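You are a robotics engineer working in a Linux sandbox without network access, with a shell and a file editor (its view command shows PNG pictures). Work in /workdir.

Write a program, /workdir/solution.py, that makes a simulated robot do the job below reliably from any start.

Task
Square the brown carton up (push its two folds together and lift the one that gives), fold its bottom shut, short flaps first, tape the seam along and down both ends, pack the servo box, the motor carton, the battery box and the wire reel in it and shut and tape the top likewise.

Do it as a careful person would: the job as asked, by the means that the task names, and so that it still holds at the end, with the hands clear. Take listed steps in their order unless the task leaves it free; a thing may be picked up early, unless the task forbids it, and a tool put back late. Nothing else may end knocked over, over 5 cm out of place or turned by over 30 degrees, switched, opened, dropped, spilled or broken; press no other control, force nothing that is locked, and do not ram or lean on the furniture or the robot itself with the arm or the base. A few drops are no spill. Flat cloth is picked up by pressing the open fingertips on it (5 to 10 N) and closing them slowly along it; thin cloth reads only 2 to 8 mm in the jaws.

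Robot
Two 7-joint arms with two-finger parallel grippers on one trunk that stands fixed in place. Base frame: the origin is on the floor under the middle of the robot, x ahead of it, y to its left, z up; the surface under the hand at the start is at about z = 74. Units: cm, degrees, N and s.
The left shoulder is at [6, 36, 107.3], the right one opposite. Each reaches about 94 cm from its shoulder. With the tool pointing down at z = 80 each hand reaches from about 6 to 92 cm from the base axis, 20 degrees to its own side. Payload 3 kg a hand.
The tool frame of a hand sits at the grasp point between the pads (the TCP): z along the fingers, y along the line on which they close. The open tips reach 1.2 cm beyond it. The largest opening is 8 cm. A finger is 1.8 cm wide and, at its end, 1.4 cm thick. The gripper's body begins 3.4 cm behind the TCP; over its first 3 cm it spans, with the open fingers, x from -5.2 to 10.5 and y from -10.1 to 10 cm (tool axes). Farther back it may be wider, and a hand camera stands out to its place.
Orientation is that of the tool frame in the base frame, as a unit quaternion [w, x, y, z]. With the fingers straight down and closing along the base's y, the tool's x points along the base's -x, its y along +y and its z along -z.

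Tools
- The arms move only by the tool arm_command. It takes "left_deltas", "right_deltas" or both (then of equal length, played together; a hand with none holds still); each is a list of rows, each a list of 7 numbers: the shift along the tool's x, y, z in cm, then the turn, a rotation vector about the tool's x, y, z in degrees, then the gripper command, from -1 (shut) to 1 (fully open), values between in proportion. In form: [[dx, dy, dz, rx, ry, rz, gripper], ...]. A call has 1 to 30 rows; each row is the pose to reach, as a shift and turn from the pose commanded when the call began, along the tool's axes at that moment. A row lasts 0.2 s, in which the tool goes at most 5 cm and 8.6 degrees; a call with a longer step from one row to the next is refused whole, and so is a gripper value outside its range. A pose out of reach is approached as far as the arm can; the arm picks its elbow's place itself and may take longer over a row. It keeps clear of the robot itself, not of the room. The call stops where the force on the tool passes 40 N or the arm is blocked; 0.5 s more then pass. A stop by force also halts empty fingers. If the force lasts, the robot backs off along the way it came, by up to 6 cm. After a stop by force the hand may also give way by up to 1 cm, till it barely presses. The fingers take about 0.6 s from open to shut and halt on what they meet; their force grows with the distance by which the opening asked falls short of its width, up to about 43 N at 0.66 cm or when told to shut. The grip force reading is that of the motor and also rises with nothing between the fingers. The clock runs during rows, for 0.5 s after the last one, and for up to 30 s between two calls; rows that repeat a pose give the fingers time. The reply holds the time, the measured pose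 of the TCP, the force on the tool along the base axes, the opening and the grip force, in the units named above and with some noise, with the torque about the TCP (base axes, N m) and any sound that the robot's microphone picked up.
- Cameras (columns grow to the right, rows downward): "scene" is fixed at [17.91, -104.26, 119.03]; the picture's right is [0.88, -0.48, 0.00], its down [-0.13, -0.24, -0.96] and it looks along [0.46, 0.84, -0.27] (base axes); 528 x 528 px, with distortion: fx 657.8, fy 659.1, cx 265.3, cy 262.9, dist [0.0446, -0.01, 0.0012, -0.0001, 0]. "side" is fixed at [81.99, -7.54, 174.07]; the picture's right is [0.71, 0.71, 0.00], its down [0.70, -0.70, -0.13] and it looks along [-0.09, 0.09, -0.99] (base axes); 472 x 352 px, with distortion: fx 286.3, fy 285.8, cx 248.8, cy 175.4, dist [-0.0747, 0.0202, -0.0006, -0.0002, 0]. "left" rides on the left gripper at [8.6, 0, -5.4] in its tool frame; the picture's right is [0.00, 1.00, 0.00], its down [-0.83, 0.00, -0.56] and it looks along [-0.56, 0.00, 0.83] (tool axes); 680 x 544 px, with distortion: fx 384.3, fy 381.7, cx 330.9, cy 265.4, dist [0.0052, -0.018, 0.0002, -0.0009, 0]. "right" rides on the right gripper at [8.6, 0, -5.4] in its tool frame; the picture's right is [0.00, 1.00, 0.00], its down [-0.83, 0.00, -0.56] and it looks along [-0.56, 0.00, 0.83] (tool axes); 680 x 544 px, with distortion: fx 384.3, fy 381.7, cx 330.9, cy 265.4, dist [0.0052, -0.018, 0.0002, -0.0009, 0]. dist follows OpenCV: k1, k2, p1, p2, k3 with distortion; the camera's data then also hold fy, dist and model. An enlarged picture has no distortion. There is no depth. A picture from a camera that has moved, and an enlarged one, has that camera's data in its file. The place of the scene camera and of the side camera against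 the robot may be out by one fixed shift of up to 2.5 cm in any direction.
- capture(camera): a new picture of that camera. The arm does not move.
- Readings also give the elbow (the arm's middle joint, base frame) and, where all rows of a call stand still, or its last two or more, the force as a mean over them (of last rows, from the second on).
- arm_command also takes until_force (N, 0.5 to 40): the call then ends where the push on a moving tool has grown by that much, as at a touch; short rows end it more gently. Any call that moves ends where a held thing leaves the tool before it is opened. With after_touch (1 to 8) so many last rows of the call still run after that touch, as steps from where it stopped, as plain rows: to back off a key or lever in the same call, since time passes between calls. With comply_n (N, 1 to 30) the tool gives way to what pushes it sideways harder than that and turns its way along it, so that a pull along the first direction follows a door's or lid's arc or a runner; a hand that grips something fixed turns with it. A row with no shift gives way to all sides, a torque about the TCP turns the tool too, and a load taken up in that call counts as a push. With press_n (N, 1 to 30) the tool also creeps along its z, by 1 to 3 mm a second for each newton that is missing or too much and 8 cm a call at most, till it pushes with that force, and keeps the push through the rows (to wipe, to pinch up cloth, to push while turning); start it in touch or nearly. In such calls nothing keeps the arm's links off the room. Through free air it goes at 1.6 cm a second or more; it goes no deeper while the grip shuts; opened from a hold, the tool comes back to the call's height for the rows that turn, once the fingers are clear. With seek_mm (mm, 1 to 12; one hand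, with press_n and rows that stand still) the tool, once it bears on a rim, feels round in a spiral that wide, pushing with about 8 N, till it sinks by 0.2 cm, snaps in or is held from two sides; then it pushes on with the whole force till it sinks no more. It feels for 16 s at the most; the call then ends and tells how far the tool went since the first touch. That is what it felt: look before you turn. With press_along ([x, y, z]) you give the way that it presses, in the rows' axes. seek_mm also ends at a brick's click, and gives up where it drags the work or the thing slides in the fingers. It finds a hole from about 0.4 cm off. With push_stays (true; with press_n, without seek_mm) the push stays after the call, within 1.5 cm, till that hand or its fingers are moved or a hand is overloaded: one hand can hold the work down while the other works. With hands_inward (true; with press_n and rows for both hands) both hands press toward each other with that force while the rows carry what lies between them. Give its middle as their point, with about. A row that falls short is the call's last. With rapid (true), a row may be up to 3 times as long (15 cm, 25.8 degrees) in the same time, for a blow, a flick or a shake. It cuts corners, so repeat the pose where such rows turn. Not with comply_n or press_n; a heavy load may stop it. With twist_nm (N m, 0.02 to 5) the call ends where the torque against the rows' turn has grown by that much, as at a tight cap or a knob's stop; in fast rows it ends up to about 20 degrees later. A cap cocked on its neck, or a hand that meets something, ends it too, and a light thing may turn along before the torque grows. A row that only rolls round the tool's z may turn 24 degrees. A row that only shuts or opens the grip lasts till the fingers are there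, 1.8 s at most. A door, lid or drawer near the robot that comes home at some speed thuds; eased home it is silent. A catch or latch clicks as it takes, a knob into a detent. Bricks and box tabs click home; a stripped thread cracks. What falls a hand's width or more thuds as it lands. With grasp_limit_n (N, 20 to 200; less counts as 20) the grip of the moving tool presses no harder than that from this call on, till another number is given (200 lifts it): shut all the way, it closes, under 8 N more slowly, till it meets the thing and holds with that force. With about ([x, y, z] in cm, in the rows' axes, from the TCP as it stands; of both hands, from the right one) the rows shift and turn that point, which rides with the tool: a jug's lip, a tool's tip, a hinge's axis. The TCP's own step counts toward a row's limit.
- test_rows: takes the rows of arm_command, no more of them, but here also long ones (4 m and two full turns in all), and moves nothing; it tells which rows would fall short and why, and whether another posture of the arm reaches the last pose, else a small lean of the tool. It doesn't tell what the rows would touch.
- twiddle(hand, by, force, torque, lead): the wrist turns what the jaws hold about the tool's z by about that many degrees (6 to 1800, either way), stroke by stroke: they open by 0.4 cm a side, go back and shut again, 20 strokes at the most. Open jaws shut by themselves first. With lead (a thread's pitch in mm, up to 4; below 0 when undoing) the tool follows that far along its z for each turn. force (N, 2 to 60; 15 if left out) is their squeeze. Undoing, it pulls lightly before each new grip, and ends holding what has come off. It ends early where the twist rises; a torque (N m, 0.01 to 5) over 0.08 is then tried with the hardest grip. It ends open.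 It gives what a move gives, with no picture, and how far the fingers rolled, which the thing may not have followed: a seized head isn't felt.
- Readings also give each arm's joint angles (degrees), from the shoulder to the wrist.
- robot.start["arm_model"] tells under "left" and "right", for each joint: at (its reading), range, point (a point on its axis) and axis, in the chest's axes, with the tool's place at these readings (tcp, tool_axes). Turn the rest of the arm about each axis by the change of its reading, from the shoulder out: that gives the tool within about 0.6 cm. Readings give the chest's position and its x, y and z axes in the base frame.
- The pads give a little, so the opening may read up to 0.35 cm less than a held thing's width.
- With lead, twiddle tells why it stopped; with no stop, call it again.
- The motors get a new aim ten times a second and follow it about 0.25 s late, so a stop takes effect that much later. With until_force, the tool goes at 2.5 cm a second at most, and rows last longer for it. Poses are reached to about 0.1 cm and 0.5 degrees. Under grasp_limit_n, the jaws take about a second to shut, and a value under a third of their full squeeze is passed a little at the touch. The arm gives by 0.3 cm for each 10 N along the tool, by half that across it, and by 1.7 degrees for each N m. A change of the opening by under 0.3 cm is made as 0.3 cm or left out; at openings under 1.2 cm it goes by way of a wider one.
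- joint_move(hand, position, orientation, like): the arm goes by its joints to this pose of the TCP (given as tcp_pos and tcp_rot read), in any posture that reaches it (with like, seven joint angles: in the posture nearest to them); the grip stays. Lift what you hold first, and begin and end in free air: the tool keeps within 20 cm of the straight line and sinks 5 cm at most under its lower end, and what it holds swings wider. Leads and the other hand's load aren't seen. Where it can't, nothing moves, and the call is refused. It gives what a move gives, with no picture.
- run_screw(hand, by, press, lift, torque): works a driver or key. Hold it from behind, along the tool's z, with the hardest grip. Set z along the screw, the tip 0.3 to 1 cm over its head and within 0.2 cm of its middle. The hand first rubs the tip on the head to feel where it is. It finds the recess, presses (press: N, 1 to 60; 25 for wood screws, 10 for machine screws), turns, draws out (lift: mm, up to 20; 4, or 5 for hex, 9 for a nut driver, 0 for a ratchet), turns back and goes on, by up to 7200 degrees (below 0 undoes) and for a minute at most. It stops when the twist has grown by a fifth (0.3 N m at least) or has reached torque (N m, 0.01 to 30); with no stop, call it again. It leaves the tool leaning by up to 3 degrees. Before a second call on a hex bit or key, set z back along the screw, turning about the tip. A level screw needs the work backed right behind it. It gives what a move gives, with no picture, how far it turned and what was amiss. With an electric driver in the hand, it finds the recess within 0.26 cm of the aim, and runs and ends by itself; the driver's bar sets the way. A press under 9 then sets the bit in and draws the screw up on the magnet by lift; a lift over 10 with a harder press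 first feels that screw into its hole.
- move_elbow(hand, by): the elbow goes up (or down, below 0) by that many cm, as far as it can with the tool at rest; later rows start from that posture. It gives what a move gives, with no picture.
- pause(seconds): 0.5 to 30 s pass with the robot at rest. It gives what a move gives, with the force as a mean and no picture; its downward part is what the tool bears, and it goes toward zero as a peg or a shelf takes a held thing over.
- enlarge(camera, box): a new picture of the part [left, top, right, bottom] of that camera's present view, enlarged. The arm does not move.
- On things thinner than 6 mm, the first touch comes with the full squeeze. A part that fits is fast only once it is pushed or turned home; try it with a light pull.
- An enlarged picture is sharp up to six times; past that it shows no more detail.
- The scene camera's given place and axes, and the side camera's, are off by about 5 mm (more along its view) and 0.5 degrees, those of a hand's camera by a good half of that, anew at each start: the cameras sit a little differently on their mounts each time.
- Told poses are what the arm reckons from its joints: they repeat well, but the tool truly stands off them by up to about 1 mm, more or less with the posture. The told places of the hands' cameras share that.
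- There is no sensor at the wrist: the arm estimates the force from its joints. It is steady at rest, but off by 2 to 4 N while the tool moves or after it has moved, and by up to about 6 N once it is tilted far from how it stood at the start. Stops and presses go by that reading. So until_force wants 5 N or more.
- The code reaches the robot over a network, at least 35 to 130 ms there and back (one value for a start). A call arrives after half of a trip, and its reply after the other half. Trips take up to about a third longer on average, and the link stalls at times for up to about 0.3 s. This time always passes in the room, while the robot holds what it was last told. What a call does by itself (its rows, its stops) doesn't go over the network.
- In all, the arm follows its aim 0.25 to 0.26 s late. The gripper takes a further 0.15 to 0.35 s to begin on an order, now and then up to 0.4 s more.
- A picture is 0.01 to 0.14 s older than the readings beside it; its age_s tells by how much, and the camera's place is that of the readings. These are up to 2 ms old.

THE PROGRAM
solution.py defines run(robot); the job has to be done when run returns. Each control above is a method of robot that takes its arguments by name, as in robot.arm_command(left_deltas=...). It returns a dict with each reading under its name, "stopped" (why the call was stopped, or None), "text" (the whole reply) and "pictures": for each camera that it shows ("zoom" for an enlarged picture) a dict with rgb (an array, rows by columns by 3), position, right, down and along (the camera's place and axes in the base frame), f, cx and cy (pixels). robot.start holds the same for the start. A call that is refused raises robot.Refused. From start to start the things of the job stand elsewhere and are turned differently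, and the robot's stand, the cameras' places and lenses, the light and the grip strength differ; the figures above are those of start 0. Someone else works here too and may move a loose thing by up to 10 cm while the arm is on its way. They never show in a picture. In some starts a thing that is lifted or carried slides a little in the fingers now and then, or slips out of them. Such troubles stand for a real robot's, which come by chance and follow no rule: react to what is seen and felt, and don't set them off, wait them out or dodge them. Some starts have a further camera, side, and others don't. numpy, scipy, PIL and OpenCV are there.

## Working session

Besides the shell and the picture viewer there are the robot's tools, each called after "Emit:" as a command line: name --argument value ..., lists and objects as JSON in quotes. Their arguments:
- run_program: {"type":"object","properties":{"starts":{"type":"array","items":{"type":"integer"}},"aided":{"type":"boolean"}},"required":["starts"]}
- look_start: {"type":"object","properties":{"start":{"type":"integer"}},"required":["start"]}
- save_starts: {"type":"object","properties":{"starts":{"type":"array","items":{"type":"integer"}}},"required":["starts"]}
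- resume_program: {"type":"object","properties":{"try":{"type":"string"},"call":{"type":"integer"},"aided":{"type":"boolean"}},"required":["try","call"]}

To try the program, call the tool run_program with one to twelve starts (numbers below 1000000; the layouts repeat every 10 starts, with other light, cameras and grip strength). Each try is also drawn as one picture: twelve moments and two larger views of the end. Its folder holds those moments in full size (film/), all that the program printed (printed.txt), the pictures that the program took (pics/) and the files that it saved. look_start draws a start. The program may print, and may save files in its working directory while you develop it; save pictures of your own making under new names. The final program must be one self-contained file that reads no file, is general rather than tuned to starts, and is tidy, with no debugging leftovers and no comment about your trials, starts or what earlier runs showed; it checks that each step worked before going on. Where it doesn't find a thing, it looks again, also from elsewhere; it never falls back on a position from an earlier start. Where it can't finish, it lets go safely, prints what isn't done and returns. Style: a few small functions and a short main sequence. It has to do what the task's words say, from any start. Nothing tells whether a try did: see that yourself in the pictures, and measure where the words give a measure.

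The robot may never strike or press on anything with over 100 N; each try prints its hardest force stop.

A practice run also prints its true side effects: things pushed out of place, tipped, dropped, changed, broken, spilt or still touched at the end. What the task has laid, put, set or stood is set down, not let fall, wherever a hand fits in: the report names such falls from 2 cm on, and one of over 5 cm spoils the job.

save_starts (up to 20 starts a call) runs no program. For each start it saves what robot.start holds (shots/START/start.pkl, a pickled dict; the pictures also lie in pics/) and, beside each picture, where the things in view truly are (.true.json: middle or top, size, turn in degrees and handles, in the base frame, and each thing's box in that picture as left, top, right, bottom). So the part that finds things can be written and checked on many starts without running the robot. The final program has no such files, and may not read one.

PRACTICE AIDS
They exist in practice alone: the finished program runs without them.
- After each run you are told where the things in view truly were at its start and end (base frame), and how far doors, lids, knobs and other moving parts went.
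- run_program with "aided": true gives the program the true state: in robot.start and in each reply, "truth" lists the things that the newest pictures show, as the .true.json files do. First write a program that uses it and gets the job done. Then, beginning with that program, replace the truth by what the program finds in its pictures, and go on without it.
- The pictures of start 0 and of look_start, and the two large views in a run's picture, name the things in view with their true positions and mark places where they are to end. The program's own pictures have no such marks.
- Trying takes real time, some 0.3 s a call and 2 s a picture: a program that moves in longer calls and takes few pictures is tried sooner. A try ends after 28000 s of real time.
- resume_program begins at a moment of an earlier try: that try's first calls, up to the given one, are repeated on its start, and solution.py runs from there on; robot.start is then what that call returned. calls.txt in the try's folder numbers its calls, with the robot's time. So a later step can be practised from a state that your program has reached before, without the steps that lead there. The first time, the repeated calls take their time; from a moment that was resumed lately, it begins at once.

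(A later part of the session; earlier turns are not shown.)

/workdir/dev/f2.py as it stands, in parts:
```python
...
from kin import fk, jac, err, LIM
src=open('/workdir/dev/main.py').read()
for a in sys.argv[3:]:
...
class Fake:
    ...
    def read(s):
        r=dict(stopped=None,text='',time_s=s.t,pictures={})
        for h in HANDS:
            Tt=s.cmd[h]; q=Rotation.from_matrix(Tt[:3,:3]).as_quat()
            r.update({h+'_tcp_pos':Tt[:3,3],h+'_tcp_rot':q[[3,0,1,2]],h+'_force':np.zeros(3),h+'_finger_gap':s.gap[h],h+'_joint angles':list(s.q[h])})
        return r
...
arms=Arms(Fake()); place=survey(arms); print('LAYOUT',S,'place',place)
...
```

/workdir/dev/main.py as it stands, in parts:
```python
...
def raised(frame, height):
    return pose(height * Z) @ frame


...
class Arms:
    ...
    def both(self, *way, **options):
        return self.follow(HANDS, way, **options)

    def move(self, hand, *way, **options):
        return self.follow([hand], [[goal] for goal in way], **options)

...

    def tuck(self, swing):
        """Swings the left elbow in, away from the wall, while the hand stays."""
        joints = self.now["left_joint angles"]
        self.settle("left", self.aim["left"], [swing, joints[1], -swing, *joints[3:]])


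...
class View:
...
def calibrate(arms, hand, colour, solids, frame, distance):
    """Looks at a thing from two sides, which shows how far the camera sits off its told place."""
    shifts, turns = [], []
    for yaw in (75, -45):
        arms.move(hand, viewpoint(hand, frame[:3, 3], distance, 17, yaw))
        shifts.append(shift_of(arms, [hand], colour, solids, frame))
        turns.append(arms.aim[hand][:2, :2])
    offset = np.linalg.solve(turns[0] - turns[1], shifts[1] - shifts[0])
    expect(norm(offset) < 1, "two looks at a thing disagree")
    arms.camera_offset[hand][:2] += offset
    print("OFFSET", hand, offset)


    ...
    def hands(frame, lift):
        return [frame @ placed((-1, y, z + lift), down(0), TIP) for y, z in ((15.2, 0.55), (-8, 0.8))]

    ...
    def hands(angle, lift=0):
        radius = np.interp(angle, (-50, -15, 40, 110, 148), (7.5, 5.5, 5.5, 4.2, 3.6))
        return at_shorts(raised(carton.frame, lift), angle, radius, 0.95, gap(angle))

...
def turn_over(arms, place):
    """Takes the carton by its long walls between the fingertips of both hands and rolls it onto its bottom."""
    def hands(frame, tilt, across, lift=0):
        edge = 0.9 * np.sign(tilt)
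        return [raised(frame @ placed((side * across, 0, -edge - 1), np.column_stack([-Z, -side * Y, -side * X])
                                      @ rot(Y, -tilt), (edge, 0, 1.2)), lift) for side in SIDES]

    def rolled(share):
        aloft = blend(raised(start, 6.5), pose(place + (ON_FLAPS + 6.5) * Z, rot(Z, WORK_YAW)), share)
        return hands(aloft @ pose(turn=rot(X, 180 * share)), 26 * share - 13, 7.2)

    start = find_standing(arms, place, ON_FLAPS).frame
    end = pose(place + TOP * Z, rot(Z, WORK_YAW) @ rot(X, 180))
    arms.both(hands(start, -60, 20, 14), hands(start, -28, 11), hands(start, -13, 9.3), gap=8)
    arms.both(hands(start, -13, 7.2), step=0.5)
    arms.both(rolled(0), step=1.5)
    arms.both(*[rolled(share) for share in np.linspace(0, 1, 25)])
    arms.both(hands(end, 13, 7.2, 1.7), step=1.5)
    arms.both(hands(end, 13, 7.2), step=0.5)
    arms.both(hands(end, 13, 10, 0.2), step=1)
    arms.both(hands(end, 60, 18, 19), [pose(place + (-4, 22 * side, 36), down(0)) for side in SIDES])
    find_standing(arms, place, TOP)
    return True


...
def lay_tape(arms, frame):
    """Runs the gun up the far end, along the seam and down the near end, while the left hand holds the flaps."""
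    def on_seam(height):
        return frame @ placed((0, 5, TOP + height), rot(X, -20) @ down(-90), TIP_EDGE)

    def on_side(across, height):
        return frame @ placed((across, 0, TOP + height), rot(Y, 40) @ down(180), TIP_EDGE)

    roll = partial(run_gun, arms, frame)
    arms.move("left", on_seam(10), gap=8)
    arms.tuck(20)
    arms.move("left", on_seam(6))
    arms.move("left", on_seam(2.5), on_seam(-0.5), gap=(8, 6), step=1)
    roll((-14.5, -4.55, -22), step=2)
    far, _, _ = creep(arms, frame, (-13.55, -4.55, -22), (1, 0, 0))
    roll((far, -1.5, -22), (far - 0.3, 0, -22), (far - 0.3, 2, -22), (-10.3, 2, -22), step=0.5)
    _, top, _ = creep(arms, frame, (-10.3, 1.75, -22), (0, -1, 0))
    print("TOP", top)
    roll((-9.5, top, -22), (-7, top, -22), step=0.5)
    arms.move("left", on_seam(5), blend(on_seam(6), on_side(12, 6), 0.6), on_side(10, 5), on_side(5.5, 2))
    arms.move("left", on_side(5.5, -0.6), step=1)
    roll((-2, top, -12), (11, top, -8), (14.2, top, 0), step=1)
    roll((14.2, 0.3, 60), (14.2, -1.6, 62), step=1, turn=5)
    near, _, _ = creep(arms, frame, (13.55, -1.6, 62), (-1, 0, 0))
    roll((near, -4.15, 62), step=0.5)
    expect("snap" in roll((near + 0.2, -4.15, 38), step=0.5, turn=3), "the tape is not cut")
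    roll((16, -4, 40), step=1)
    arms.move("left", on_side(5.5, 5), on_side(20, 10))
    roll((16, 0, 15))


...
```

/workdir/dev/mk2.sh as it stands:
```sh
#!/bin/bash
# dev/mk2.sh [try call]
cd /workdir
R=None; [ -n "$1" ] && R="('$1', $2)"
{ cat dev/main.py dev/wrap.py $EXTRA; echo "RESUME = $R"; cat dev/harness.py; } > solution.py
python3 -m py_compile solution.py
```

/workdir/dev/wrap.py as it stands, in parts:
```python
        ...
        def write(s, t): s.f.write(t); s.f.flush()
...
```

```bash
cd /workdir && python3 dev/f2.py 0 2 | head -24 | cut -c1-220
```

```text
    find_gun:414 r[ 72.9 -34.6 114.1] q[  2.  25.   5.  73. -18.  88. -66.]
    find_gun:414 r[ 77.8 -36.5 101.1] q[  1.  38.   4.  72. -19.  77. -65.]
    calibrate:399 r[ 77.8 -36.5 101.1] q[  1.  38.   4.  72. -19.  77. -65.]
    calibrate:399 r[ 78.6 -43.8 101.3] q[-6. 47. -5. 54. 14. 90. 33.]
    find_part:423 l[ 74.9  28.6 113.3] q[  6.  33.   7.  62. -19.  93. -62.]
    find_part:423 l[78.5 10.2 90.6] q[ 19.  57.   8.  54. -21.  75. -44.]
    find_part:423 l[ 74.9  28.6 113.1] q[  6.  33.   7.  63. -19.  93. -62.]
    find_part:423 l[71.1  9.9 90.2] q[ 18.  45.  10.  75. -21.  73. -41.]
    find_part:423 l[ 74.9  28.6 113.2] q[  6.  33.   7.  63. -19.  93. -62.]
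    find_part:423 l[79.7 20.5 90.3] q[ 12.  57.   7.  55. -21.  78. -53.]
    find_part:423 l[ 74.9  28.6 113.2] q[  6.  33.   7.  63. -19.  93. -62.]
    find_part:423 l[70.7 20.5 90.3] q[ 10.  37.   8.  90. -21.  65. -47.]
    calibrate:399 l[78.5 10.2 90.6] q[ 18.  57.   8.  54. -22.  75. -44.]
    calibrate:399 l MISS -19.5 ; l LIMIT 0.0 [10. 83.  5.  6.  7. 98. 42.]; l finger tray -0.5 ; l servo box 0.1 1; l finger servo box -1.6 ; l finger wire reel 0.1 ; l[80.9 18.7 90.5] q[ 10.  94.   6.   6.   8. 105.  56
LAYOUT 0 place [ 64.5 -14.8  74. ]
    rest:317 l LIMIT 0.0 [ 12.  99.   6.   6.   8. 120.  52.]; l MISS -56.0 ; l table -1.5 4; l tray -1.8 79; l finger tray 0.3 ; l servo box -1.4 79; l motor carton -4.0 79; l battery box 1.0 79; l wire reel -0.7 79; l[
    settle left [ 33.  94.   6.   6.  -2. 169. -43.] [ 25.   7.   5.  91.   8.  74. -47.] 0.0
    settle right [ -6.  -6.   6. 106.  13.  77. -78.] [  5.  -6.  -5. 106.  11.  77. -77.] 0.0
    bring:445 l[74.7  3.  77.8] q[30. 62. -6. 65.  7. 53. 22.] r[ 74.3 -20.2  78. ] q[17. 50. -5. 88.  6. 42. 11.]
    bring:446 l[60.5  0.4 75.8] q[ 39.  45.  -6. 101.   8.  34.  28.] r[ 60.5 -22.8  76. ] q[ 19.  34.  -5. 123.   7.  23.   9.]
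    bring:447 l[60.5  0.4 87.8] q[ 40.  32.  -8. 104.   6.  45.  29.] r[ 60.5 -22.8  88. ] q[ 21.  19.  -7. 125.   4.  37.  11.]
    rest:317 l[ 59.8   2.8 121.3] q[ 30.   7.  -1.  91.   9.  74. -48.] r[ 59.8 -32.4 121.3] q[ 12.  -7. -12. 106.  10.  77. -76.]
    settle left [ 30.   7.  -1.  91.   9.  74. -48.] [ 25.   7.   5.  91.   8.  74. -47.] 0.0
    settle right [ 12.  -7. -12. 106.  10.  77. -76.] [  5.  -6.  -5. 106.  11.  77. -77.] 0.0Traceback (most recent call last):
  File "/workdir/dev/f2.py", line 114, in <module>
    STATE.update(state); step(arms,place,*args)
                         ~~~~^^^^^^^^^^^^^^^^^^
  File "main", line 790, in pack
  File "main", line 763, in take_part
  File "main", line 423, in find_part
  File "/workdir/dev/f2.py", line 103, in find_thing
    arms.move(hand,viewpoint(hand,np.array(spots[0]),45,17),gap=8); arms.move(hand,viewpoint(hand,F[:3,3],distance,17)); return F
                                                                    ~~~~~~~~~^^^^^^^^^^^^^^^^^^^^^^^^^^^^^^^^^^^^^^^^^^
  File "main", line 183, in move
  File "main", line 158, in follow
  File "main", line 158, in <genexpr>
  File "main", line 167, in play
  File "main", line 130, in call
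  File "/workdir/dev/f2.py", line 82, in arm_command
    if bad or V>1: print('   ',w,*[f'{k} {v[0]} {v[1]};' for k,v in bad.items()],*([f'{h[0]}{s.cmd[h][:3,3]} q{s.q[h].round()}' for h in hs] if V else []))
                   ~~~~~^^^^^^^^^^^^^^^^^^^^^^^^^^^^^^^^^^^^^^^^^^^^^^^^^^^^^^^^^^^^^^^^^^^^^^^^^^^^^^^^^^^^^^^^^^^^^^^^^^^^^^^^^^^^^^^^^^^^^^^^^^^^^^^^^^^
BrokenPipeError: [Errno 32] Broken pipe
```

```bash
cd /workdir && sed -i 's/for yaw in (75, -45):/for yaw in (60, 180):/' dev/main.py && python3 - <<'EOF'
s=open('/workdir/dev/main.py').read()
def rep(a,b):
    global s
    assert s.count(a)==1,(a,s.count(a)); s=s.replace(a,b)
rep('on_side(5.5, 5), on_side(20, 10))','on_side(5.5, 5), on_side(12, 10))')
rep('''    arms.move("left", on_seam(10), gap=8)
    arms.tuck(20)''','''    arms.move("left", on_seam(10), gap=8)
    arms.tuck(45)''')
rep('''    arms.both(hands(start, -60, 20, 14), hands(start, -28, 11), hands(start, -13, 9.3), gap=8)''','''    arms.both(hands(start, -60, 20, 14), gap=8)
    arms.tuck(30)
    arms.both(hands(start, -28, 11), hands(start, -13, 9.3))''')
rep('''    arms.tuck(20)
    arms.move("left", raised(grasp, 12)''','''    arms.tuck(35)
    arms.move("left", raised(grasp, 12)''')
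open('/workdir/dev/main.py','w').write(s)
EOF
for L in 9 0 6 1; do python3 dev/f2.py $L 0 "[20, 0, 0, 100=>[-5, -2, 25, 100" | grep -v "r roll 0.[57]\|l table 1.1\|fold_longs.*arms"; done; python3 dev/f2.py 9 2 "[20, 0, 0, 100=>[-5, -2, 25, 100" | grep -A3 -B3 "settle left" | grep -v "rest:\|settle right" | cut -c1-200 | grep -A2 "settle left.*\] \[ *[-0-9.]* *[1-9][0-9]" | head -60
```

```text
LAYOUT 9 place [64.5 -6.  74. ]
    rest:317 arms 2.8 ;
time 569
LAYOUT 0 place [ 64.5 -14.8  74. ]
    square_up:489 r handle 0.5 5;
    square_up:490 r handle 0.5 5;
    rest:317 arms 2.8 ;
time 570
    calibrate:399 l ELBOW -38.8 ;
LAYOUT 6 place [64.5 -6.  74. ]
    rest:317 l ELBOW -38.2 ;
    rest:317 arms 2.8 ;
time 564
    calibrate:399 l ELBOW -39.1 ;
LAYOUT 1 place [64.5 -6.  74. ]
    rest:317 l ELBOW -38.4 ;
    square_up:489 r roll 1.1 10;
    rest:317 arms 2.8 ;
time 559
    settle left [  7.  23.  13. 120.   8.  34. 102.] [ 32.  24. -12. 119.  24.  37.  92.] 0.0
    square_up:487 l[61.5 14.4 78.5] q[ 29.  35.  -8. 117.  30.  28.  86.] r[ 61.5 -26.4  78.8] q[  9.  31.  -0. 123.  27.  27.  75.]
    square_up:489 l[61.5 14.4 75.5] q[ 28.  39.  -6. 115.  32.  25.  84.] r[ 61.5 -26.4  75.8] q[  9.  35.   1. 122.  29.  24.  73.]
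--
    settle left [ 14.  17.  25. 109. -21.  38.  32.] [ 58.  17. -22. 110.   0.  35.  18.] 0.0
    lay_tape:685 l[60.2 -4.4 99.3] q[ 58.  20. -22. 112.   2.  31.  17.]
    lay_tape:686 l[60.2 -4.4 92.8] q[ 56.  26. -19. 113.   5.  23.  16.]
--
    settle left [  -9.   34.   26.   85.   17.   68. -103.] [  24.   33.  -17.   83.   40.   76. -115.] 0.0
    turn_over:638 l[68.1  4.  85.9] q[   9.   56.    2.   78.   73.   86. -135.] r[ 60.9 -16.   85.9] q[   4.   30.    1.  127.  108.   68. -158.]
    turn_over:639 l[67.4  2.1 85.9] q[  11.   56.    3.   79.   74.   84. -135.] r[ 61.6 -14.1  85.9] q[   5.   31.    2.  125.  109.   66. -157.]
--
    settle left [  8.  57.  16.  54. -28.  79. -49.] [ 24.  57. -15.  55.  -2.  76. -59.] 0.0
    take_part:768 l[79.  24.1 82.5] q[   4.   47.    6.   87.  -12.   36. -157.]
    take_part:770 l[79.  24.1 77.5] q[   5.   53.    5.   85.  -12.   32. -156.]
--
    settle left [  4.  40.  18.  86. -27.  68. -43.] [ 31.  40. -17.  87.  -4.  64. -56.] 0.0
    take_part:768 l[70.2 24.  82.1] q[ 28.  41. -16. 100. -10.  46. -69.]
    take_part:770 l[70.2 24.  77.1] q[ 28.  47. -15.  98. -10.  42. -68.]
--
    settle left [ -1.  51.  14.  65. -28.  74. -55.] [ 20.  52. -18.  66.  -2.  70. -67.] 0.0
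    take_part:768 l[78.5 34.7 82.3] q[  -6.   45.    8.   92.   -9.   33. -177.]
    take_part:770 l[78.5 34.7 77.3] q[  -6.   51.    7.   90.  -10.   29. -176.]
--
    settle left [ -4.  34.  16.  96. -28.  62. -50.] [ 27.  34. -20.  97.  -5.  57. -63.] 0.0
    take_part:768 l[69.5 34.6 82.3] q[ 18.  36. -16. 107.  -1.  38. -85.]
    take_part:770 l[69.5 34.6 77.3] q[ 17.  42. -15. 106.  -0.  34. -85.]
--
    settle left [ 20.  23.  18. 112. -26.  29.  36.] [ 52.  22. -16. 113.  -1.  27.  19.] 0.0
    lay_tape:685 l[60.2 -4.4 92. ] q[ 52.  27. -15. 113.   0.  22.  19.]
    lay_tape:686 l[60.2 -4.4 85.5] q[ 50.  34. -13. 113.   2.  15.  19.]
```

```bash
cd /workdir && sed -i 's/arms.tuck([0-9]*)/arms.tuck()/; s/def tuck(self, swing):/def tuck(self):/; s/\[swing, joints\[1\], -swing, \*joints\[3:\]\]/[42, joints[1], -42, *joints[3:]]/' dev/main.py && for L in 0 1 2 3 4 5 6 7 8 9; do python3 dev/f2.py $L 0 "[20, 0, 0, 100=>[-5, -2, 25, 100" | grep -v "r roll 0.[57]\|l table 1.1\|fold_longs.*arms\|rest:317 arms 2\|^time"; done; dev/mk2.sh
```

```text
LAYOUT 0 place [ 64.5 -14.8  74. ]
    square_up:489 r handle 0.5 5;
    square_up:490 r handle 0.5 5;
    calibrate:399 l ELBOW -39.1 ;
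LAYOUT 1 place [64.5 -6.  74. ]
    rest:317 l ELBOW -38.4 ;
    square_up:489 r roll 1.1 10;
    lay_tape:700 l ELBOW -38.4 ;
    calibrate:399 l ELBOW -38.6 ;
LAYOUT 2 place [64.5 -6.  74. ]
    lay_tape:700 l ELBOW -38.4 ;
LAYOUT 3 place [64.5 -2.5 74. ]
    lay_tape:692 l ELBOW -38.2 ;
    lay_tape:700 l ELBOW -38.9 ;
    calibrate:399 l ELBOW -40.6 ;
LAYOUT 4 place [64.5 -1.4 74. ]
    rest:317 l ELBOW -39.9 ;
    bring:446 arms 3.0 ;
    square_up:489 r roll 0.4 10; r handle 1.0 49;
    square_up:492 r roll 1.0 10;
    lay_tape:692 l ELBOW -38.3 ;
    lay_tape:700 l ELBOW -38.9 ;
    find_part:423 l wall 2.1 63;
    calibrate:399 l ELBOW -40.5 ;
LAYOUT 5 place [64.5 -4.  74. ]
    rest:317 l ELBOW -39.3 ;
    take_part:768 l wall 0.8 32;
    take_part:770 l wall 0.8 32;
    take_part:771 l wall 0.8 32;
    pack:797 l wall 0.8 32;
    find_part:423 l ELBOW -40.0 ; l wall 2.1 63;
    take_part:768 l wall -3.8 63;
    take_part:770 l wall -3.8 63;
    take_part:771 l wall -3.8 63;
    pack:797 l wall -3.8 63;
    lay_tape:692 l ELBOW -38.0 ;
    lay_tape:700 l ELBOW -38.7 ;
    calibrate:399 l ELBOW -38.8 ;
LAYOUT 6 place [64.5 -6.  74. ]
    rest:317 l ELBOW -38.2 ;
    lay_tape:700 l ELBOW -38.4 ;
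    calibrate:399 l ELBOW -42.5 ;
LAYOUT 7 place [64.5 -6.  74. ]
    rest:317 l ELBOW -41.4 ;
    find_part:423 l ELBOW -38.8 ;
    take_part:768 l wall 0.3 21;
    take_part:770 l wall 0.3 21;
    take_part:771 l wall 0.3 21;
    pack:797 l wall 0.3 21;
    lay_tape:700 l ELBOW -38.4 ;
LAYOUT 8 place [64.5 -9.6 74. ]
    square_up:489 r handle 0.8 49;
    square_up:490 r handle 0.8 49;
LAYOUT 9 place [64.5 -6.  74. ]
    lay_tape:700 l ELBOW -38.4 ;
```

Emit:
run_program --starts '[49,51,53,54,55,57]' --aided true

```text
start 49: the program ran to its end; ended at 760 s after 472 calls; force stops 2, the hardest at 45 N; side effects: none; picture: runs/048_start49/film.png
truly, at the start (base frame, cm): brown carton middle [68.7, -10.2, 74.2], turned -73.0 degrees; servo box middle [79.0, 24.1, 76.1], turned -174.0 degrees; brown carton inside top [64.5, -11.5, 81.8], turned -73.0 degrees; motor carton middle [70.2, 24.0, 75.9], turned -92.0 degrees; battery box middle [78.5, 34.7, 76.0], turned 177.0 degrees; wire reel middle [69.5, 34.6, 76.0], turned -178.0 degrees; spares tray middle [74.4, 29.4, 74.6], turned -178.0 degrees; brown carton back bottom flap middle [64.7, -27.2, 75.1], turned to 0.0 degrees (shut 90.0, open 0.0); brown carton back wall middle [73.1, -24.5, 75.1], turned to 178.0 degrees (shut 90.0, open 0.0); brown carton front bottom flap middle [60.2, -12.8, 74.2], turned to 0.0 degrees (shut 90.0, open 0.0); brown carton left bottom flap middle [59.6, -9.4, 74.8], turned to 0.0 degrees (shut 90.0, open 0.0); brown carton right bottom flap middle [66.1, -30.4, 74.4], turned to -0.0 degrees (shut 90.0, open 0.0); brown carton left wall middle [67.7, -6.9, 74.8], turned to 2.0 degrees (shut 90.0, open 0.0); brown carton back top flap middle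 [81.6, -21.9, 75.1], turned to 0.0 degrees (shut 90.0, open 0.0); brown carton front top flap middle [77.2, -7.6, 74.2], turned to 0.0 degrees (shut 90.0, open 0.0); brown carton left top flap middle [75.8, -4.4, 74.8], turned to 0.0 degrees (shut 90.0, open 0.0)
truly, at the end (base frame, cm): brown carton middle [63.7, 6.0, 79.2], turned -11.0 degrees; servo box middle [63.4, 1.9, 76.0], turned -102.0 degrees; brown carton inside top [62.2, -1.6, 74.8], turned -11.0 degrees; motor carton middle [61.7, -5.4, 75.8], turned 77.0 degrees; battery box middle [61.7, -5.8, 78.9], turned 77.0 degrees; wire reel middle [63.7, 1.3, 79.3], turned 171.0 degrees; brown carton back top flap middle [61.3, -6.6, 87.1], turned to 43.4 degrees (shut 90.0, open 0.0); brown carton front top flap middle [63.1, 3.4, 87.0], turned to 44.1 degrees (shut 90.0, open 0.0); red tape gun middle [69.9, -20.8, 76.9], turned -162.0 degrees; brown carton back wall middle [60.8, -9.1, 79.2], turned to 90.8 degrees (shut 90.0, open 0.0); brown carton left top flap middle [55.0, -0.1, 84.1], turned to 87.7 degrees (shut 90.0, open 0.0); brown carton right top flap middle [69.5, -3.1, 84.1], turned to 87.0 degrees (shut 90.0, open 0.0)
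truly, parts that move: brown carton back bottom flap turns from 90 (shut) to 0 (open) degrees: 0 at the start, -2.4 to 90.3 on the way, 90 at the end; brown carton back wall turns from 90 (shut) to 0 (open) degrees: 178 at the start, 45 to 178 on the way, 90.8 at the end; brown carton front bottom flap turns from 90 (shut) to 0 (open) degrees: 0 at the start, 0 to 90.3 on the way, 90 at the end; brown carton left bottom flap turns from 90 (shut) to 0 (open) degrees: 0 at the start, 0 to 148 on the way, 89.7 at the end; brown carton right bottom flap turns from 90 (shut) to 0 (open) degrees: -0 at the start, -0 to 148.6 on the way, 89.7 at the end; brown carton left wall turns from 90 (shut) to 0 (open) degrees: 2 at the start, 2 to 135 on the way, 89.2 at the end; brown carton back top flap turns from 90 (shut) to 0 (open) degrees: 0 at the start, -114.9 to 90.3 on the way, 43.4 at the end; brown carton front top flap turns from 90 (shut) to 0 (open) degrees: 0 at the start, -113.5 to 90.3 on the way, 44.1 at the end
tape the top: stopped in row 18 (right hand): the held thing left the tool; the commanded pose is now the measured one
tape the top: stopped in row 19 (right hand): the force on the tool passed its limit at 40 N (the readings are from after the stop); the commanded pose is now the measured one
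tape the top: the way to the gun's handle is blocked
tape the top: the way to the gun's handle is blocked
tape the top: the way to the gun's handle is blocked
Not done: tape the top

start 51: the program ran to its end; ended at 897 s after 552 calls; force stops 0; side effects: none; picture: runs/048_start51/film.png
truly, at the start (base frame, cm): brown carton middle [71.0, 4.3, 74.2], turned -91.0 degrees; servo box middle [78.6, 33.8, 76.1], turned -99.0 degrees; brown carton inside top [66.6, 4.4, 81.8], turned -91.0 degrees; motor carton middle [76.3, 25.3, 75.9], turned -17.0 degrees; battery box middle [68.2, 36.3, 76.0], turned -108.0 degrees; wire reel middle [65.9, 27.6, 76.0], turned -103.0 degrees; brown carton back bottom flap middle [61.9, -10.6, 75.1], turned to 0.0 degrees (shut 90.0, open 0.0); brown carton right bottom flap middle [62.2, -14.1, 74.4], turned to -0.0 degrees (shut 90.0, open 0.0); brown carton back wall middle [70.8, -10.7, 75.1], turned to 178.0 degrees (shut 90.0, open 0.0); brown carton right wall middle [70.7, -14.2, 74.4], turned to 2.0 degrees (shut 90.0, open 0.0); brown carton front bottom flap middle [62.1, 4.4, 74.2], turned to 0.0 degrees (shut 90.0, open 0.0); brown carton left bottom flap middle [62.6, 7.9, 74.8], turned to 0.0 degrees (shut 90.0, open 0.0); brown carton back top flap middle [79.7, -10.9, 75.1], turned to 0.0 degrees (shut 90.0, open 0.0); spares tray middle [72.2, 30.8, 74.6], turned -103.0 degrees; brown carton right top flap middle [79.2, -14.4, 74.4], turned to -0.0 degrees (shut 90.0, open 0.0); brown carton left wall middle [71.1, 7.8, 74.8], turned to 2.0 degrees (shut 90.0, open 0.0)
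truly, at the end (base frame, cm): brown carton middle [66.9, 1.5, 79.2], turned -21.0 degrees; servo box middle [65.9, -2.1, 76.0], turned -112.0 degrees; brown carton inside top [64.1, -5.7, 74.8], turned -21.0 degrees; motor carton middle [63.3, -9.2, 75.8], turned 69.0 degrees; battery box middle [63.2, -9.2, 78.9], turned 69.0 degrees; wire reel middle [65.9, -2.2, 79.3], turned -117.0 degrees; brown carton left top flap middle [57.5, -3.0, 83.9], turned to 90.0 degrees (shut 90.0, open 0.0); brown carton right top flap middle [71.1, -8.5, 83.9], turned to 90.0 degrees (shut 90.0, open 0.0); brown carton left wall middle [53.9, -1.7, 79.2], turned to 88.2 degrees (shut 90.0, open 0.0); brown carton right wall middle [74.7, -9.8, 79.2], turned to 88.2 degrees (shut 90.0, open 0.0); brown carton back top flap middle [63.1, -9.4, 84.3], turned to 90.1 degrees (shut 90.0, open 0.0); brown carton front top flap middle [65.5, -2.1, 84.3], turned to 90.3 degrees (shut 90.0, open 0.0); brown carton left bottom flap middle [57.5, -3.0, 74.5], turned to 89.7 degrees (shut 90.0, open 0.0); brown carton back wall middle [61.7, -13.0, 79.2], turned to 91.8 degrees (shut 90.0, open 0.0); brown carton front bottom flap middle [65.5, -2.1, 74.2], turned to 90.0 degrees (shut 90.0, open 0.0); brown carton back bottom flap middle [63.1, -9.4, 74.2], turned to 90.0 degrees (shut 90.0, open 0.0)
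truly, parts that move: brown carton back bottom flap turns from 90 (shut) to 0 (open) degrees: 0 at the start, -2.3 to 90.3 on the way, 90 at the end; brown carton right bottom flap turns from 90 (shut) to 0 (open) degrees: -0 at the start, -0 to 148.3 on the way, 89.7 at the end; brown carton back wall turns from 90 (shut) to 0 (open) degrees: 178 at the start, 45 to 178 on the way, 91.8 at the end; brown carton right wall turns from 90 (shut) to 0 (open) degrees: 2 at the start, 2 to 135 on the way, 88.2 at the end; brown carton front bottom flap turns from 90 (shut) to 0 (open) degrees: 0 at the start, 0 to 90.3 on the way, 90 at the end; brown carton left bottom flap turns from 90 (shut) to 0 (open) degrees: 0 at the start, 0 to 144.5 on the way, 89.7 at the end; brown carton back top flap turns from 90 (shut) to 0 (open) degrees: 0 at the start, -114.8 to 90.3 on the way, 90.1 at the end; brown carton right top flap turns from 90 (shut) to 0 (open) degrees: -0 at the start, -69.9 to 141.9 on the way, 90 at the end
pack the motor carton: stopped in row 6 (left hand): the held thing left the tool; the commanded pose is now the measured one
tape the top: stopped in row 8 (right hand): the held thing left the tool; the commanded pose is now the measured one
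Done: the carton is packed and taped.

start 53: the program ran to its end; ended at 721 s after 447 calls; force stops 0; side effects: none; picture: runs/048_start53/film.png
truly, at the start (base frame, cm): brown carton middle [67.0, 2.4, 74.2], turned -81.0 degrees; servo box middle [74.5, 27.1, 76.1], turned -174.0 degrees; brown carton inside top [62.6, 1.7, 81.8], turned -81.0 degrees; motor carton middle [65.7, 27.0, 75.9], turned -92.0 degrees; battery box middle [74.1, 37.8, 76.0], turned 177.0 degrees; wire reel middle [65.1, 37.6, 76.0], turned -178.0 degrees; brown carton back bottom flap middle [60.7, -13.8, 75.1], turned to 0.0 degrees (shut 90.0, open 0.0); brown carton right bottom flap middle [61.6, -17.2, 74.4], turned to -0.0 degrees (shut 90.0, open 0.0); brown carton front bottom flap middle [58.2, 1.0, 74.2], turned to 0.0 degrees (shut 90.0, open 0.0); brown carton back wall middle [69.4, -12.4, 75.1], turned to 178.0 degrees (shut 90.0, open 0.0); brown carton left bottom flap middle [58.0, 4.5, 74.8], turned to 0.0 degrees (shut 90.0, open 0.0); brown carton right wall middle [70.0, -15.9, 74.4], turned to 2.0 degrees (shut 90.0, open 0.0); spares tray middle [69.9, 32.4, 74.6], turned -178.0 degrees; brown carton left wall middle [66.4, 5.9, 74.8], turned to 2.0 degrees (shut 90.0, open 0.0); brown carton back top flap middle [78.2, -10.9, 75.1], turned to 0.0 degrees (shut 90.0, open 0.0); brown carton front top flap middle [75.7, 3.9, 74.2], turned to 0.0 degrees (shut 90.0, open 0.0)
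truly, at the end (base frame, cm): brown carton middle [67.0, 4.4, 79.2], turned -22.0 degrees; servo box middle [65.9, 0.8, 76.0], turned -113.0 degrees; brown carton inside top [64.1, -2.7, 74.8], turned -22.0 degrees; motor carton middle [62.9, -6.1, 75.8], turned 68.0 degrees; battery box middle [62.8, -6.3, 78.9], turned 67.0 degrees; wire reel middle [65.7, 0.7, 79.3], turned 168.0 degrees; brown carton right top flap middle [71.0, -5.6, 83.9], turned to 90.0 degrees (shut 90.0, open 0.0); brown carton left top flap middle [57.4, 0.1, 83.9], turned to 90.0 degrees (shut 90.0, open 0.0); brown carton right wall middle [74.6, -7.1, 79.2], turned to 89.1 degrees (shut 90.0, open 0.0); brown carton left wall middle [53.9, 1.4, 79.2], turned to 89.1 degrees (shut 90.0, open 0.0); brown carton back top flap middle [62.9, -6.4, 84.3], turned to 90.2 degrees (shut 90.0, open 0.0); brown carton front top flap middle [65.6, 0.8, 84.3], turned to 90.3 degrees (shut 90.0, open 0.0); brown carton left bottom flap middle [57.4, 0.1, 74.5], turned to 89.7 degrees (shut 90.0, open 0.0); brown carton back wall middle [61.4, -9.9, 79.2], turned to 90.9 degrees (shut 90.0, open 0.0); brown carton back bottom flap middle [62.9, -6.4, 74.2], turned to 90.0 degrees (shut 90.0, open 0.0); brown carton front bottom flap middle [65.6, 0.8, 74.2], turned to 90.0 degrees (shut 90.0, open 0.0)
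truly, parts that move: brown carton back bottom flap turns from 90 (shut) to 0 (open) degrees: 0 at the start, -2.3 to 90.3 on the way, 90 at the end; brown carton right bottom flap turns from 90 (shut) to 0 (open) degrees: -0 at the start, -0 to 145.7 on the way, 89.7 at the end; brown carton front bottom flap turns from 90 (shut) to 0 (open) degrees: 0 at the start, 0 to 90.3 on the way, 90 at the end; brown carton back wall turns from 90 (shut) to 0 (open) degrees: 178 at the start, 45 to 178 on the way, 90.9 at the end; brown carton left bottom flap turns from 90 (shut) to 0 (open) degrees: 0 at the start, 0 to 147.4 on the way, 89.7 at the end; brown carton right wall turns from 90 (shut) to 0 (open) degrees: 2 at the start, 2 to 135 on the way, 89.1 at the end; brown carton left wall turns from 90 (shut) to 0 (open) degrees: 2 at the start, 2 to 135 on the way, 89.1 at the end; brown carton back top flap turns from 90 (shut) to 0 (open) degrees: 0 at the start, -114.9 to 90.3 on the way, 90.2 at the end
pack the wire reel: the wire reel has been moved
Done: the carton is packed and taped.

start 54: the program ran to its end; ended at 841 s after 512 calls; force stops 0; side effects: none; picture: runs/048_start54/film.png
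truly, at the start (base frame, cm): brown carton middle [68.0, 4.9, 74.2], turned -69.0 degrees; servo box middle [78.4, 28.1, 76.1], turned 176.0 degrees; brown carton inside top [63.8, 3.3, 81.8], turned -69.0 degrees; motor carton middle [69.7, 29.5, 75.9], turned -102.0 degrees; battery box middle [79.9, 38.7, 76.0], turned 167.0 degrees; wire reel middle [71.0, 40.1, 76.0], turned 172.0 degrees; brown carton back bottom flap middle [65.0, -12.3, 75.1], turned to 0.0 degrees (shut 90.0, open 0.0); brown carton right bottom flap middle [66.6, -15.4, 74.4], turned to -0.0 degrees (shut 90.0, open 0.0); red tape gun middle [73.5, -27.1, 76.9], turned 3.0 degrees; brown carton back wall middle [73.3, -9.1, 75.1], turned to 178.0 degrees (shut 90.0, open 0.0); brown carton right wall middle [74.6, -12.4, 74.4], turned to 2.0 degrees (shut 90.0, open 0.0); brown carton front bottom flap middle [59.7, 1.8, 74.2], turned to 0.0 degrees (shut 90.0, open 0.0); brown carton back top flap middle [81.6, -5.9, 75.1], turned to 0.0 degrees (shut 90.0, open 0.0); brown carton left bottom flap middle [58.8, 5.2, 74.8], turned to 0.0 degrees (shut 90.0, open 0.0); brown carton left wall middle [66.7, 8.2, 74.8], turned to 2.0 degrees (shut 90.0, open 0.0); spares tray middle [74.8, 34.1, 74.6], turned 172.0 degrees
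truly, at the end (base frame, cm): brown carton middle [67.2, 5.9, 79.2], turned -20.0 degrees; servo box middle [66.2, 2.4, 76.0], turned -110.0 degrees; brown carton inside top [64.6, -1.3, 74.8], turned -20.0 degrees; motor carton middle [63.6, -4.8, 75.8], turned 70.0 degrees; battery box middle [63.7, -4.7, 78.9], turned -110.0 degrees; wire reel middle [66.1, 2.0, 79.3], turned 149.0 degrees; brown carton left top flap middle [57.8, 1.2, 83.9], turned to 90.0 degrees (shut 90.0, open 0.0); brown carton right top flap middle [71.6, -3.9, 83.9], turned to 90.0 degrees (shut 90.0, open 0.0); brown carton left wall middle [54.2, 2.5, 79.2], turned to 89.2 degrees (shut 90.0, open 0.0); brown carton right wall middle [75.2, -5.2, 79.2], turned to 89.2 degrees (shut 90.0, open 0.0); brown carton front top flap middle [65.9, 2.3, 84.3], turned to 90.3 degrees (shut 90.0, open 0.0); brown carton back top flap middle [63.4, -5.0, 84.3], turned to 90.1 degrees (shut 90.0, open 0.0); brown carton left bottom flap middle [57.8, 1.2, 74.5], turned to 89.7 degrees (shut 90.0, open 0.0); brown carton back wall middle [62.1, -8.6, 79.2], turned to 90.8 degrees (shut 90.0, open 0.0); brown carton front bottom flap middle [65.9, 2.3, 74.2], turned to 90.0 degrees (shut 90.0, open 0.0); brown carton back bottom flap middle [63.4, -5.0, 74.2], turned to 90.0 degrees (shut 90.0, open 0.0)
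truly, parts that move: brown carton back bottom flap turns from 90 (shut) to 0 (open) degrees: 0 at the start, -2.3 to 90.3 on the way, 90 at the end; brown carton right bottom flap turns from 90 (shut) to 0 (open) degrees: -0 at the start, -0 to 151.5 on the way, 89.7 at the end; brown carton back wall turns from 90 (shut) to 0 (open) degrees: 178 at the start, 45 to 178 on the way, 90.8 at the end; brown carton right wall turns from 90 (shut) to 0 (open) degrees: 2 at the start, 2 to 135 on the way, 89.2 at the end; brown carton front bottom flap turns from 90 (shut) to 0 (open) degrees: 0 at the start, 0 to 90.3 on the way, 90 at the end; brown carton back top flap turns from 90 (shut) to 0 (open) degrees: 0 at the start, -114.8 to 90.3 on the way, 90.1 at the end; brown carton left bottom flap turns from 90 (shut) to 0 (open) degrees: 0 at the start, 0 to 144.9 on the way, 89.7 at the end; brown carton left wall turns from 90 (shut) to 0 (open) degrees: 2 at the start, 2 to 135 on the way, 89.2 at the end
pack the motor carton: the motor carton is not in the fingers
Done: the carton is packed and taped.

start 55: the program ran to its end; ended at 684 s after 425 calls; force stops 5, the hardest at 51 N; side effects: none; picture: runs/048_start55/film.png
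truly, at the start (base frame, cm): brown carton middle [74.5, 2.2, 74.2], turned -104.0 degrees; servo box middle [68.8, 35.2, 76.1], turned 128.0 degrees; brown carton inside top [70.2, 3.2, 81.8], turned -104.0 degrees; motor carton middle [64.1, 42.7, 75.9], turned -150.0 degrees; battery box middle [77.7, 41.1, 76.0], turned 119.0 degrees; wire reel middle [72.8, 48.7, 76.0], turned 124.0 degrees; brown carton back bottom flap middle [62.4, -10.3, 75.1], turned to 0.0 degrees (shut 90.0, open 0.0); spares tray middle [70.9, 41.9, 74.6], turned 124.0 degrees; brown carton right bottom flap middle [61.9, -13.9, 74.4], turned to -0.0 degrees (shut 90.0, open 0.0); brown carton front bottom flap middle [65.9, 4.2, 74.2], turned to 0.0 degrees (shut 90.0, open 0.0); brown carton left bottom flap middle [67.1, 7.6, 74.8], turned to 0.0 degrees (shut 90.0, open 0.0)
truly, at the end (base frame, cm): brown carton middle [65.8, 0.2, 79.2], turned -19.0 degrees; servo box middle [65.1, -3.4, 76.1], turned 71.0 degrees; brown carton inside top [63.3, -7.1, 74.8], turned -19.0 degrees; motor carton middle [62.4, -10.6, 75.8], turned -108.0 degrees; battery box middle [62.5, -10.3, 78.9], turned -108.0 degrees; wire reel middle [64.9, -3.6, 79.4], turned 94.0 degrees; brown carton back top flap middle [61.1, -13.5, 88.0], turned to 13.9 degrees (shut 90.0, open 0.0); brown carton back wall middle [60.8, -14.4, 79.2], turned to 89.6 degrees (shut 90.0, open 0.0); brown carton right top flap middle [70.3, -9.4, 84.4], turned to 82.1 degrees (shut 90.0, open 0.0); brown carton left top flap middle [56.3, -4.8, 83.8], turned to 92.3 degrees (shut 90.0, open 0.0); brown carton front top flap middle [65.5, -0.7, 88.0], turned to 14.0 degrees (shut 90.0, open 0.0); red tape gun middle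 [72.1, -34.0, 76.9], turned 0.0 degrees
truly, parts that move: brown carton back bottom flap turns from 90 (shut) to 0 (open) degrees: 0 at the start, -2.3 to 90.3 on the way, 90 at the end; brown carton right bottom flap turns from 90 (shut) to 0 (open) degrees: -0 at the start, -0 to 151.7 on the way, 89.7 at the end; brown carton front bottom flap turns from 90 (shut) to 0 (open) degrees: 0 at the start, 0 to 90.3 on the way, 90 at the end; brown carton left bottom flap turns from 90 (shut) to 0 (open) degrees: 0 at the start, 0 to 143.5 on the way, 89.7 at the end; brown carton back top flap turns from 90 (shut) to 0 (open) degrees: 0 at the start, -114.3 to 64.6 on the way, 13.9 at the end; brown carton back wall turns from 90 (shut) to 0 (open) degrees: 178 at the start, 45 to 178 on the way, 89.6 at the end; brown carton right top flap turns from 90 (shut) to 0 (open) degrees: -0 at the start, -71.9 to 139 on the way, 82.1 at the end; brown carton right wall turns from 90 (shut) to 0 (open) degrees: 2 at the start, 2 to 90.8 on the way, 90.4 at the end
it at 45 N (the readings are from after the stop); the commanded pose is now the measured one
fold the long top flaps: stopped in row 9 (right hand): the force on the tool passed its limit at 51 N (the readings are from after the stop); the commanded pose is now the measured one
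fold the long top flaps: stopped in row 9 (right hand): the force on the tool passed its limit at 50 N (the readings are from after the stop); the commanded pose is now the measured one
fold the long top flaps: stopped in row 9 (right hand): the force on the tool passed its limit at 47 N (the readings are from after the stop); the commanded pose is now the measured one
Not done: fold the long top flaps; tape the top

start 57: the program ran to its end; ended at 776 s after 489 calls; force stops 0; side effects: none; picture: runs/048_start57/film.png
truly, at the start (base frame, cm): brown carton middle [71.0, 0.5, 74.2], turned -90.0 degrees; servo box middle [66.9, 36.7, 76.1], turned 76.0 degrees; brown carton inside top [66.5, 0.5, 81.8], turned -90.0 degrees; motor carton middle [69.9, 45.0, 75.9], turned 158.0 degrees; battery box middle [77.1, 33.4, 76.0], turned 67.0 degrees; wire reel middle [80.1, 41.9, 76.0], turned 72.0 degrees; brown carton back bottom flap middle [62.1, -14.5, 75.1], turned to 0.0 degrees (shut 90.0, open 0.0); brown carton back wall middle [71.0, -14.5, 75.1], turned to 178.0 degrees (shut 90.0, open 0.0); brown carton right bottom flap middle [62.5, -18.0, 74.4], turned to -0.0 degrees (shut 90.0, open 0.0); brown carton right wall middle [71.0, -18.1, 74.4], turned to 2.0 degrees (shut 90.0, open 0.0); brown carton back top flap middle [79.9, -14.5, 75.1], turned to 0.0 degrees (shut 90.0, open 0.0); brown carton front bottom flap middle [62.1, 0.5, 74.2], turned to 0.0 degrees (shut 90.0, open 0.0); brown carton right top flap middle [79.5, -18.0, 74.4], turned to -0.0 degrees (shut 90.0, open 0.0); brown carton left bottom flap middle [62.5, 4.0, 74.8], turned to 0.0 degrees (shut 90.0, open 0.0); brown carton left wall middle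 [71.0, 4.0, 74.8], turned to 2.0 degrees (shut 90.0, open 0.0); brown carton front top flap middle [79.9, 0.5, 74.2], turned to 0.0 degrees (shut 90.0, open 0.0)
truly, at the end (base frame, cm): brown carton middle [67.1, 1.0, 79.2], turned -20.0 degrees; servo box middle [66.1, -2.4, 76.0], turned 70.0 degrees; brown carton inside top [64.5, -6.2, 74.8], turned -20.0 degrees; motor carton middle [63.4, -9.6, 75.8], turned -110.0 degrees; battery box middle [63.5, -9.6, 78.9], turned -110.0 degrees; wire reel middle [66.2, -2.6, 79.3], turned 47.0 degrees; brown carton right top flap middle [71.5, -8.8, 83.9], turned to 90.0 degrees (shut 90.0, open 0.0); brown carton left top flap middle [57.8, -3.6, 83.9], turned to 90.0 degrees (shut 90.0, open 0.0); brown carton right wall middle [75.1, -10.1, 79.2], turned to 88.6 degrees (shut 90.0, open 0.0); brown carton left wall middle [54.1, -2.4, 79.2], turned to 88.6 degrees (shut 90.0, open 0.0); brown carton front top flap middle [65.8, -2.5, 84.3], turned to 90.3 degrees (shut 90.0, open 0.0); brown carton back top flap middle [63.5, -9.9, 84.3], turned to 90.2 degrees (shut 90.0, open 0.0); brown carton left bottom flap middle [57.8, -3.6, 74.5], turned to 89.7 degrees (shut 90.0, open 0.0); brown carton back wall middle [62.2, -13.5, 79.2], turned to 91.4 degrees (shut 90.0, open 0.0); brown carton back bottom flap middle [63.5, -9.9, 74.2], turned to 90.0 degrees (shut 90.0, open 0.0); brown carton front bottom flap middle [65.8, -2.5, 74.2], turned to 90.0 degrees (shut 90.0, open 0.0)
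truly, parts that move: brown carton back bottom flap turns from 90 (shut) to 0 (open) degrees: 0 at the start, -2.2 to 90.3 on the way, 90 at the end; brown carton back wall turns from 90 (shut) to 0 (open) degrees: 178 at the start, 45 to 178 on the way, 91.4 at the end; brown carton right bottom flap turns from 90 (shut) to 0 (open) degrees: -0 at the start, -0 to 144.7 on the way, 89.7 at the end; brown carton right wall turns from 90 (shut) to 0 (open) degrees: 2 at the start, 2 to 135 on the way, 88.6 at the end; brown carton back top flap turns from 90 (shut) to 0 (open) degrees: 0 at the start, -114.6 to 90.3 on the way, 90.2 at the end; brown carton front bottom flap turns from 90 (shut) to 0 (open) degrees: 0 at the start, 0 to 90.3 on the way, 90 at the end; brown carton right top flap turns from 90 (shut) to 0 (open) degrees: -0 at the start, -67.7 to 144.9 on the way, 90 at the end; brown carton left bottom flap turns from 90 (shut) to 0 (open) degrees: 0 at the start, 0 to 149.3 on the way, 89.7 at the end
pack the servo box: the servo box has been moved
pack the servo box: the way to the servo box is blocked
pack the servo box: the way to the servo box is blocked
Done: the carton is packed and taped.
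```

```bash
cd /workdir; grep -h "OFFSET\|^TOP" runs/048*/detail.txt | tr '\n' ';'; echo; for d in runs/048*/; do echo -n "$d "; grep -h "ERR tape gun" $d/detail.txt | sed 's/.*gun//; s/ 0. *\]/]/' | head -3 | tr '\n' ' '; grep -h "ERR \(servo\|motor\|batt\|wire\)" $d/detail.txt | sed 's/.*\[/[/; s/ 0. *\].*/]/' | sed -n '1p;5,8p' | tr '\n' ' '; echo; done; grep -h "ELBOW\|leant" runs/048*/detail.txt | cut -c1-150 | head -20; grep -h HELD runs/048_start{49,51}/detail.txt
```

```text
OFFSET right [ 0.01 -0.33];OFFSET left [-0.06  0.49];TOP 0.8;OFFSET right [-0.34  0.16];OFFSET left [-0.26  0.06];TOP 0.55;TOP 0.55;TOP 0.55;OFFSET right [ 0.14 -0.06];OFFSET left [-0.19  0.33];TOP 0.55;TOP 0.55;OFFSET right [-0.02  0.08];OFFSET left [-0.09 -0.05];TOP 0.55;TOP 0.3;TOP 0.55;OFFSET right [-0.02  0.29];OFFSET left [-0.2  -0.23];TOP 0.55;OFFSET right [0.14 0.08];OFFSET left [0.07 0.15];TOP 0.55;TOP 0.55;
runs/048_start49/  [-0.43  0.08 ] yaw 0.6  [-0.13  0.04 ] yaw 0.5  [-0.06  0.06 ] yaw 0.5 [0.57 0.02] [0.08 0.  ] [-0.11 -0.08 ] [-0.04  0.11 ] [ 0.02 -0.02 ] 
runs/048_start51/  [-0.03 -0.28 ] yaw -0.2  [-0.03  0.1  ] yaw -0.2  [-0.03  0.13 ] yaw -0.3 [-0.15 -0.32 ] [ 0.04 -0.15 ] [-0.21 -0.02 ] [-0.16 -0.06 ] [ 0.06 -0.18 ] 
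runs/048_start53/  [0.04 0.16] yaw 0.1  [ 0.04 -0.   ] yaw 0.0  [-0.01  0.03 ] yaw -0.1 [ 0.48 -0.16 ] [ 0.12 -0.06 ] [-0.12 -0.08 ] [-0.16  0.   ] [ 0.1  -0.08 ] 
runs/048_start54/  [0.13 0.05] yaw 0.0  [-0.09 -0.05 ] yaw 0.7  [-0.03 -0.02 ] yaw -0.2 [ 0.03 -0.21 ] [-0.08  0.11 ] [-0.14 -0.03 ] [-0.1  -0.13 ] [-0.13  0.15 ] 
runs/048_start55/  [ 0.14 -0.01 ] yaw 0.2  [-0.14  0.09 ] yaw 0.1 [-0.1   0.41 ] [0.03 0.11] [-0.21  0.06 ] [-0.1  0.2 ] [-0.21 -0.1  ] 
runs/048_start57/  [0.16 0.24] yaw -0.1  [0.04 0.14] yaw -0.1  [-0.   0.2 ] yaw -0.5 [ 0.16 -0.14 ] [ 0.05 -0.05 ] [ 0.   -0.11 ] [ 0.05 -0.1  ] [ 0.04 -0.07 ] 
  #32 t37 calibrate:399  l[73.3 28.3 90.4] F[ 0 -3  0] g8.0 ELBOW 40.29
  #32 t35 calibrate:399  l[64.  35.5 90.4] F[ 1 -2  2] g8.0 ELBOW 40.4
  #32 t36 calibrate:399  l[71.8 33.2 90.3] F[2 0 0] g8.0 ELBOW 42.51
   HELD red tape gun [-3.65  1.77 -0.03] yaw 159.0 tilt 90
   HELD red tape gun [-3.62  1.8  -0.04] yaw -21.0 tilt 90
   HELD servo box [-0.21 -0.01  1.4 ] yaw -111.0 tilt 12
   HELD motor carton [-0.55 -0.02  1.04] yaw 69.0 tilt 8
   HELD battery box [-0.17  0.02  1.79] yaw 69.0 tilt 5
   HELD wire reel [-0.29  0.02  1.37] yaw 162.0 tilt 4
   HELD red tape gun [-3.54  1.66  0.19] yaw 158.0 tilt 90
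   HELD red tape gun [-3.54  1.74  0.1 ] yaw -21.0 tilt 90
   HELD servo box [-0.16  0.    1.39] yaw -111.0 tilt 12
   HELD motor carton [-0.49  0.    1.08] yaw 69.0 tilt 8
   HELD battery box [-0.16 -0.    1.26] yaw 69.0 tilt 4
   HELD wire reel [-0.13  0.07  1.35] yaw -117.0 tilt 4
   HELD red tape gun [-3.49  1.73  0.14] yaw 156.0 tilt 90
   HELD red tape gun [-3.52  1.75  0.05] yaw -20.0 tilt 90
   HELD red tape gun [-3.57  1.73  0.07] yaw 156.0 tilt 90
   HELD red tape gun [-3.6   1.7   0.02] yaw -21.0 tilt 90
```

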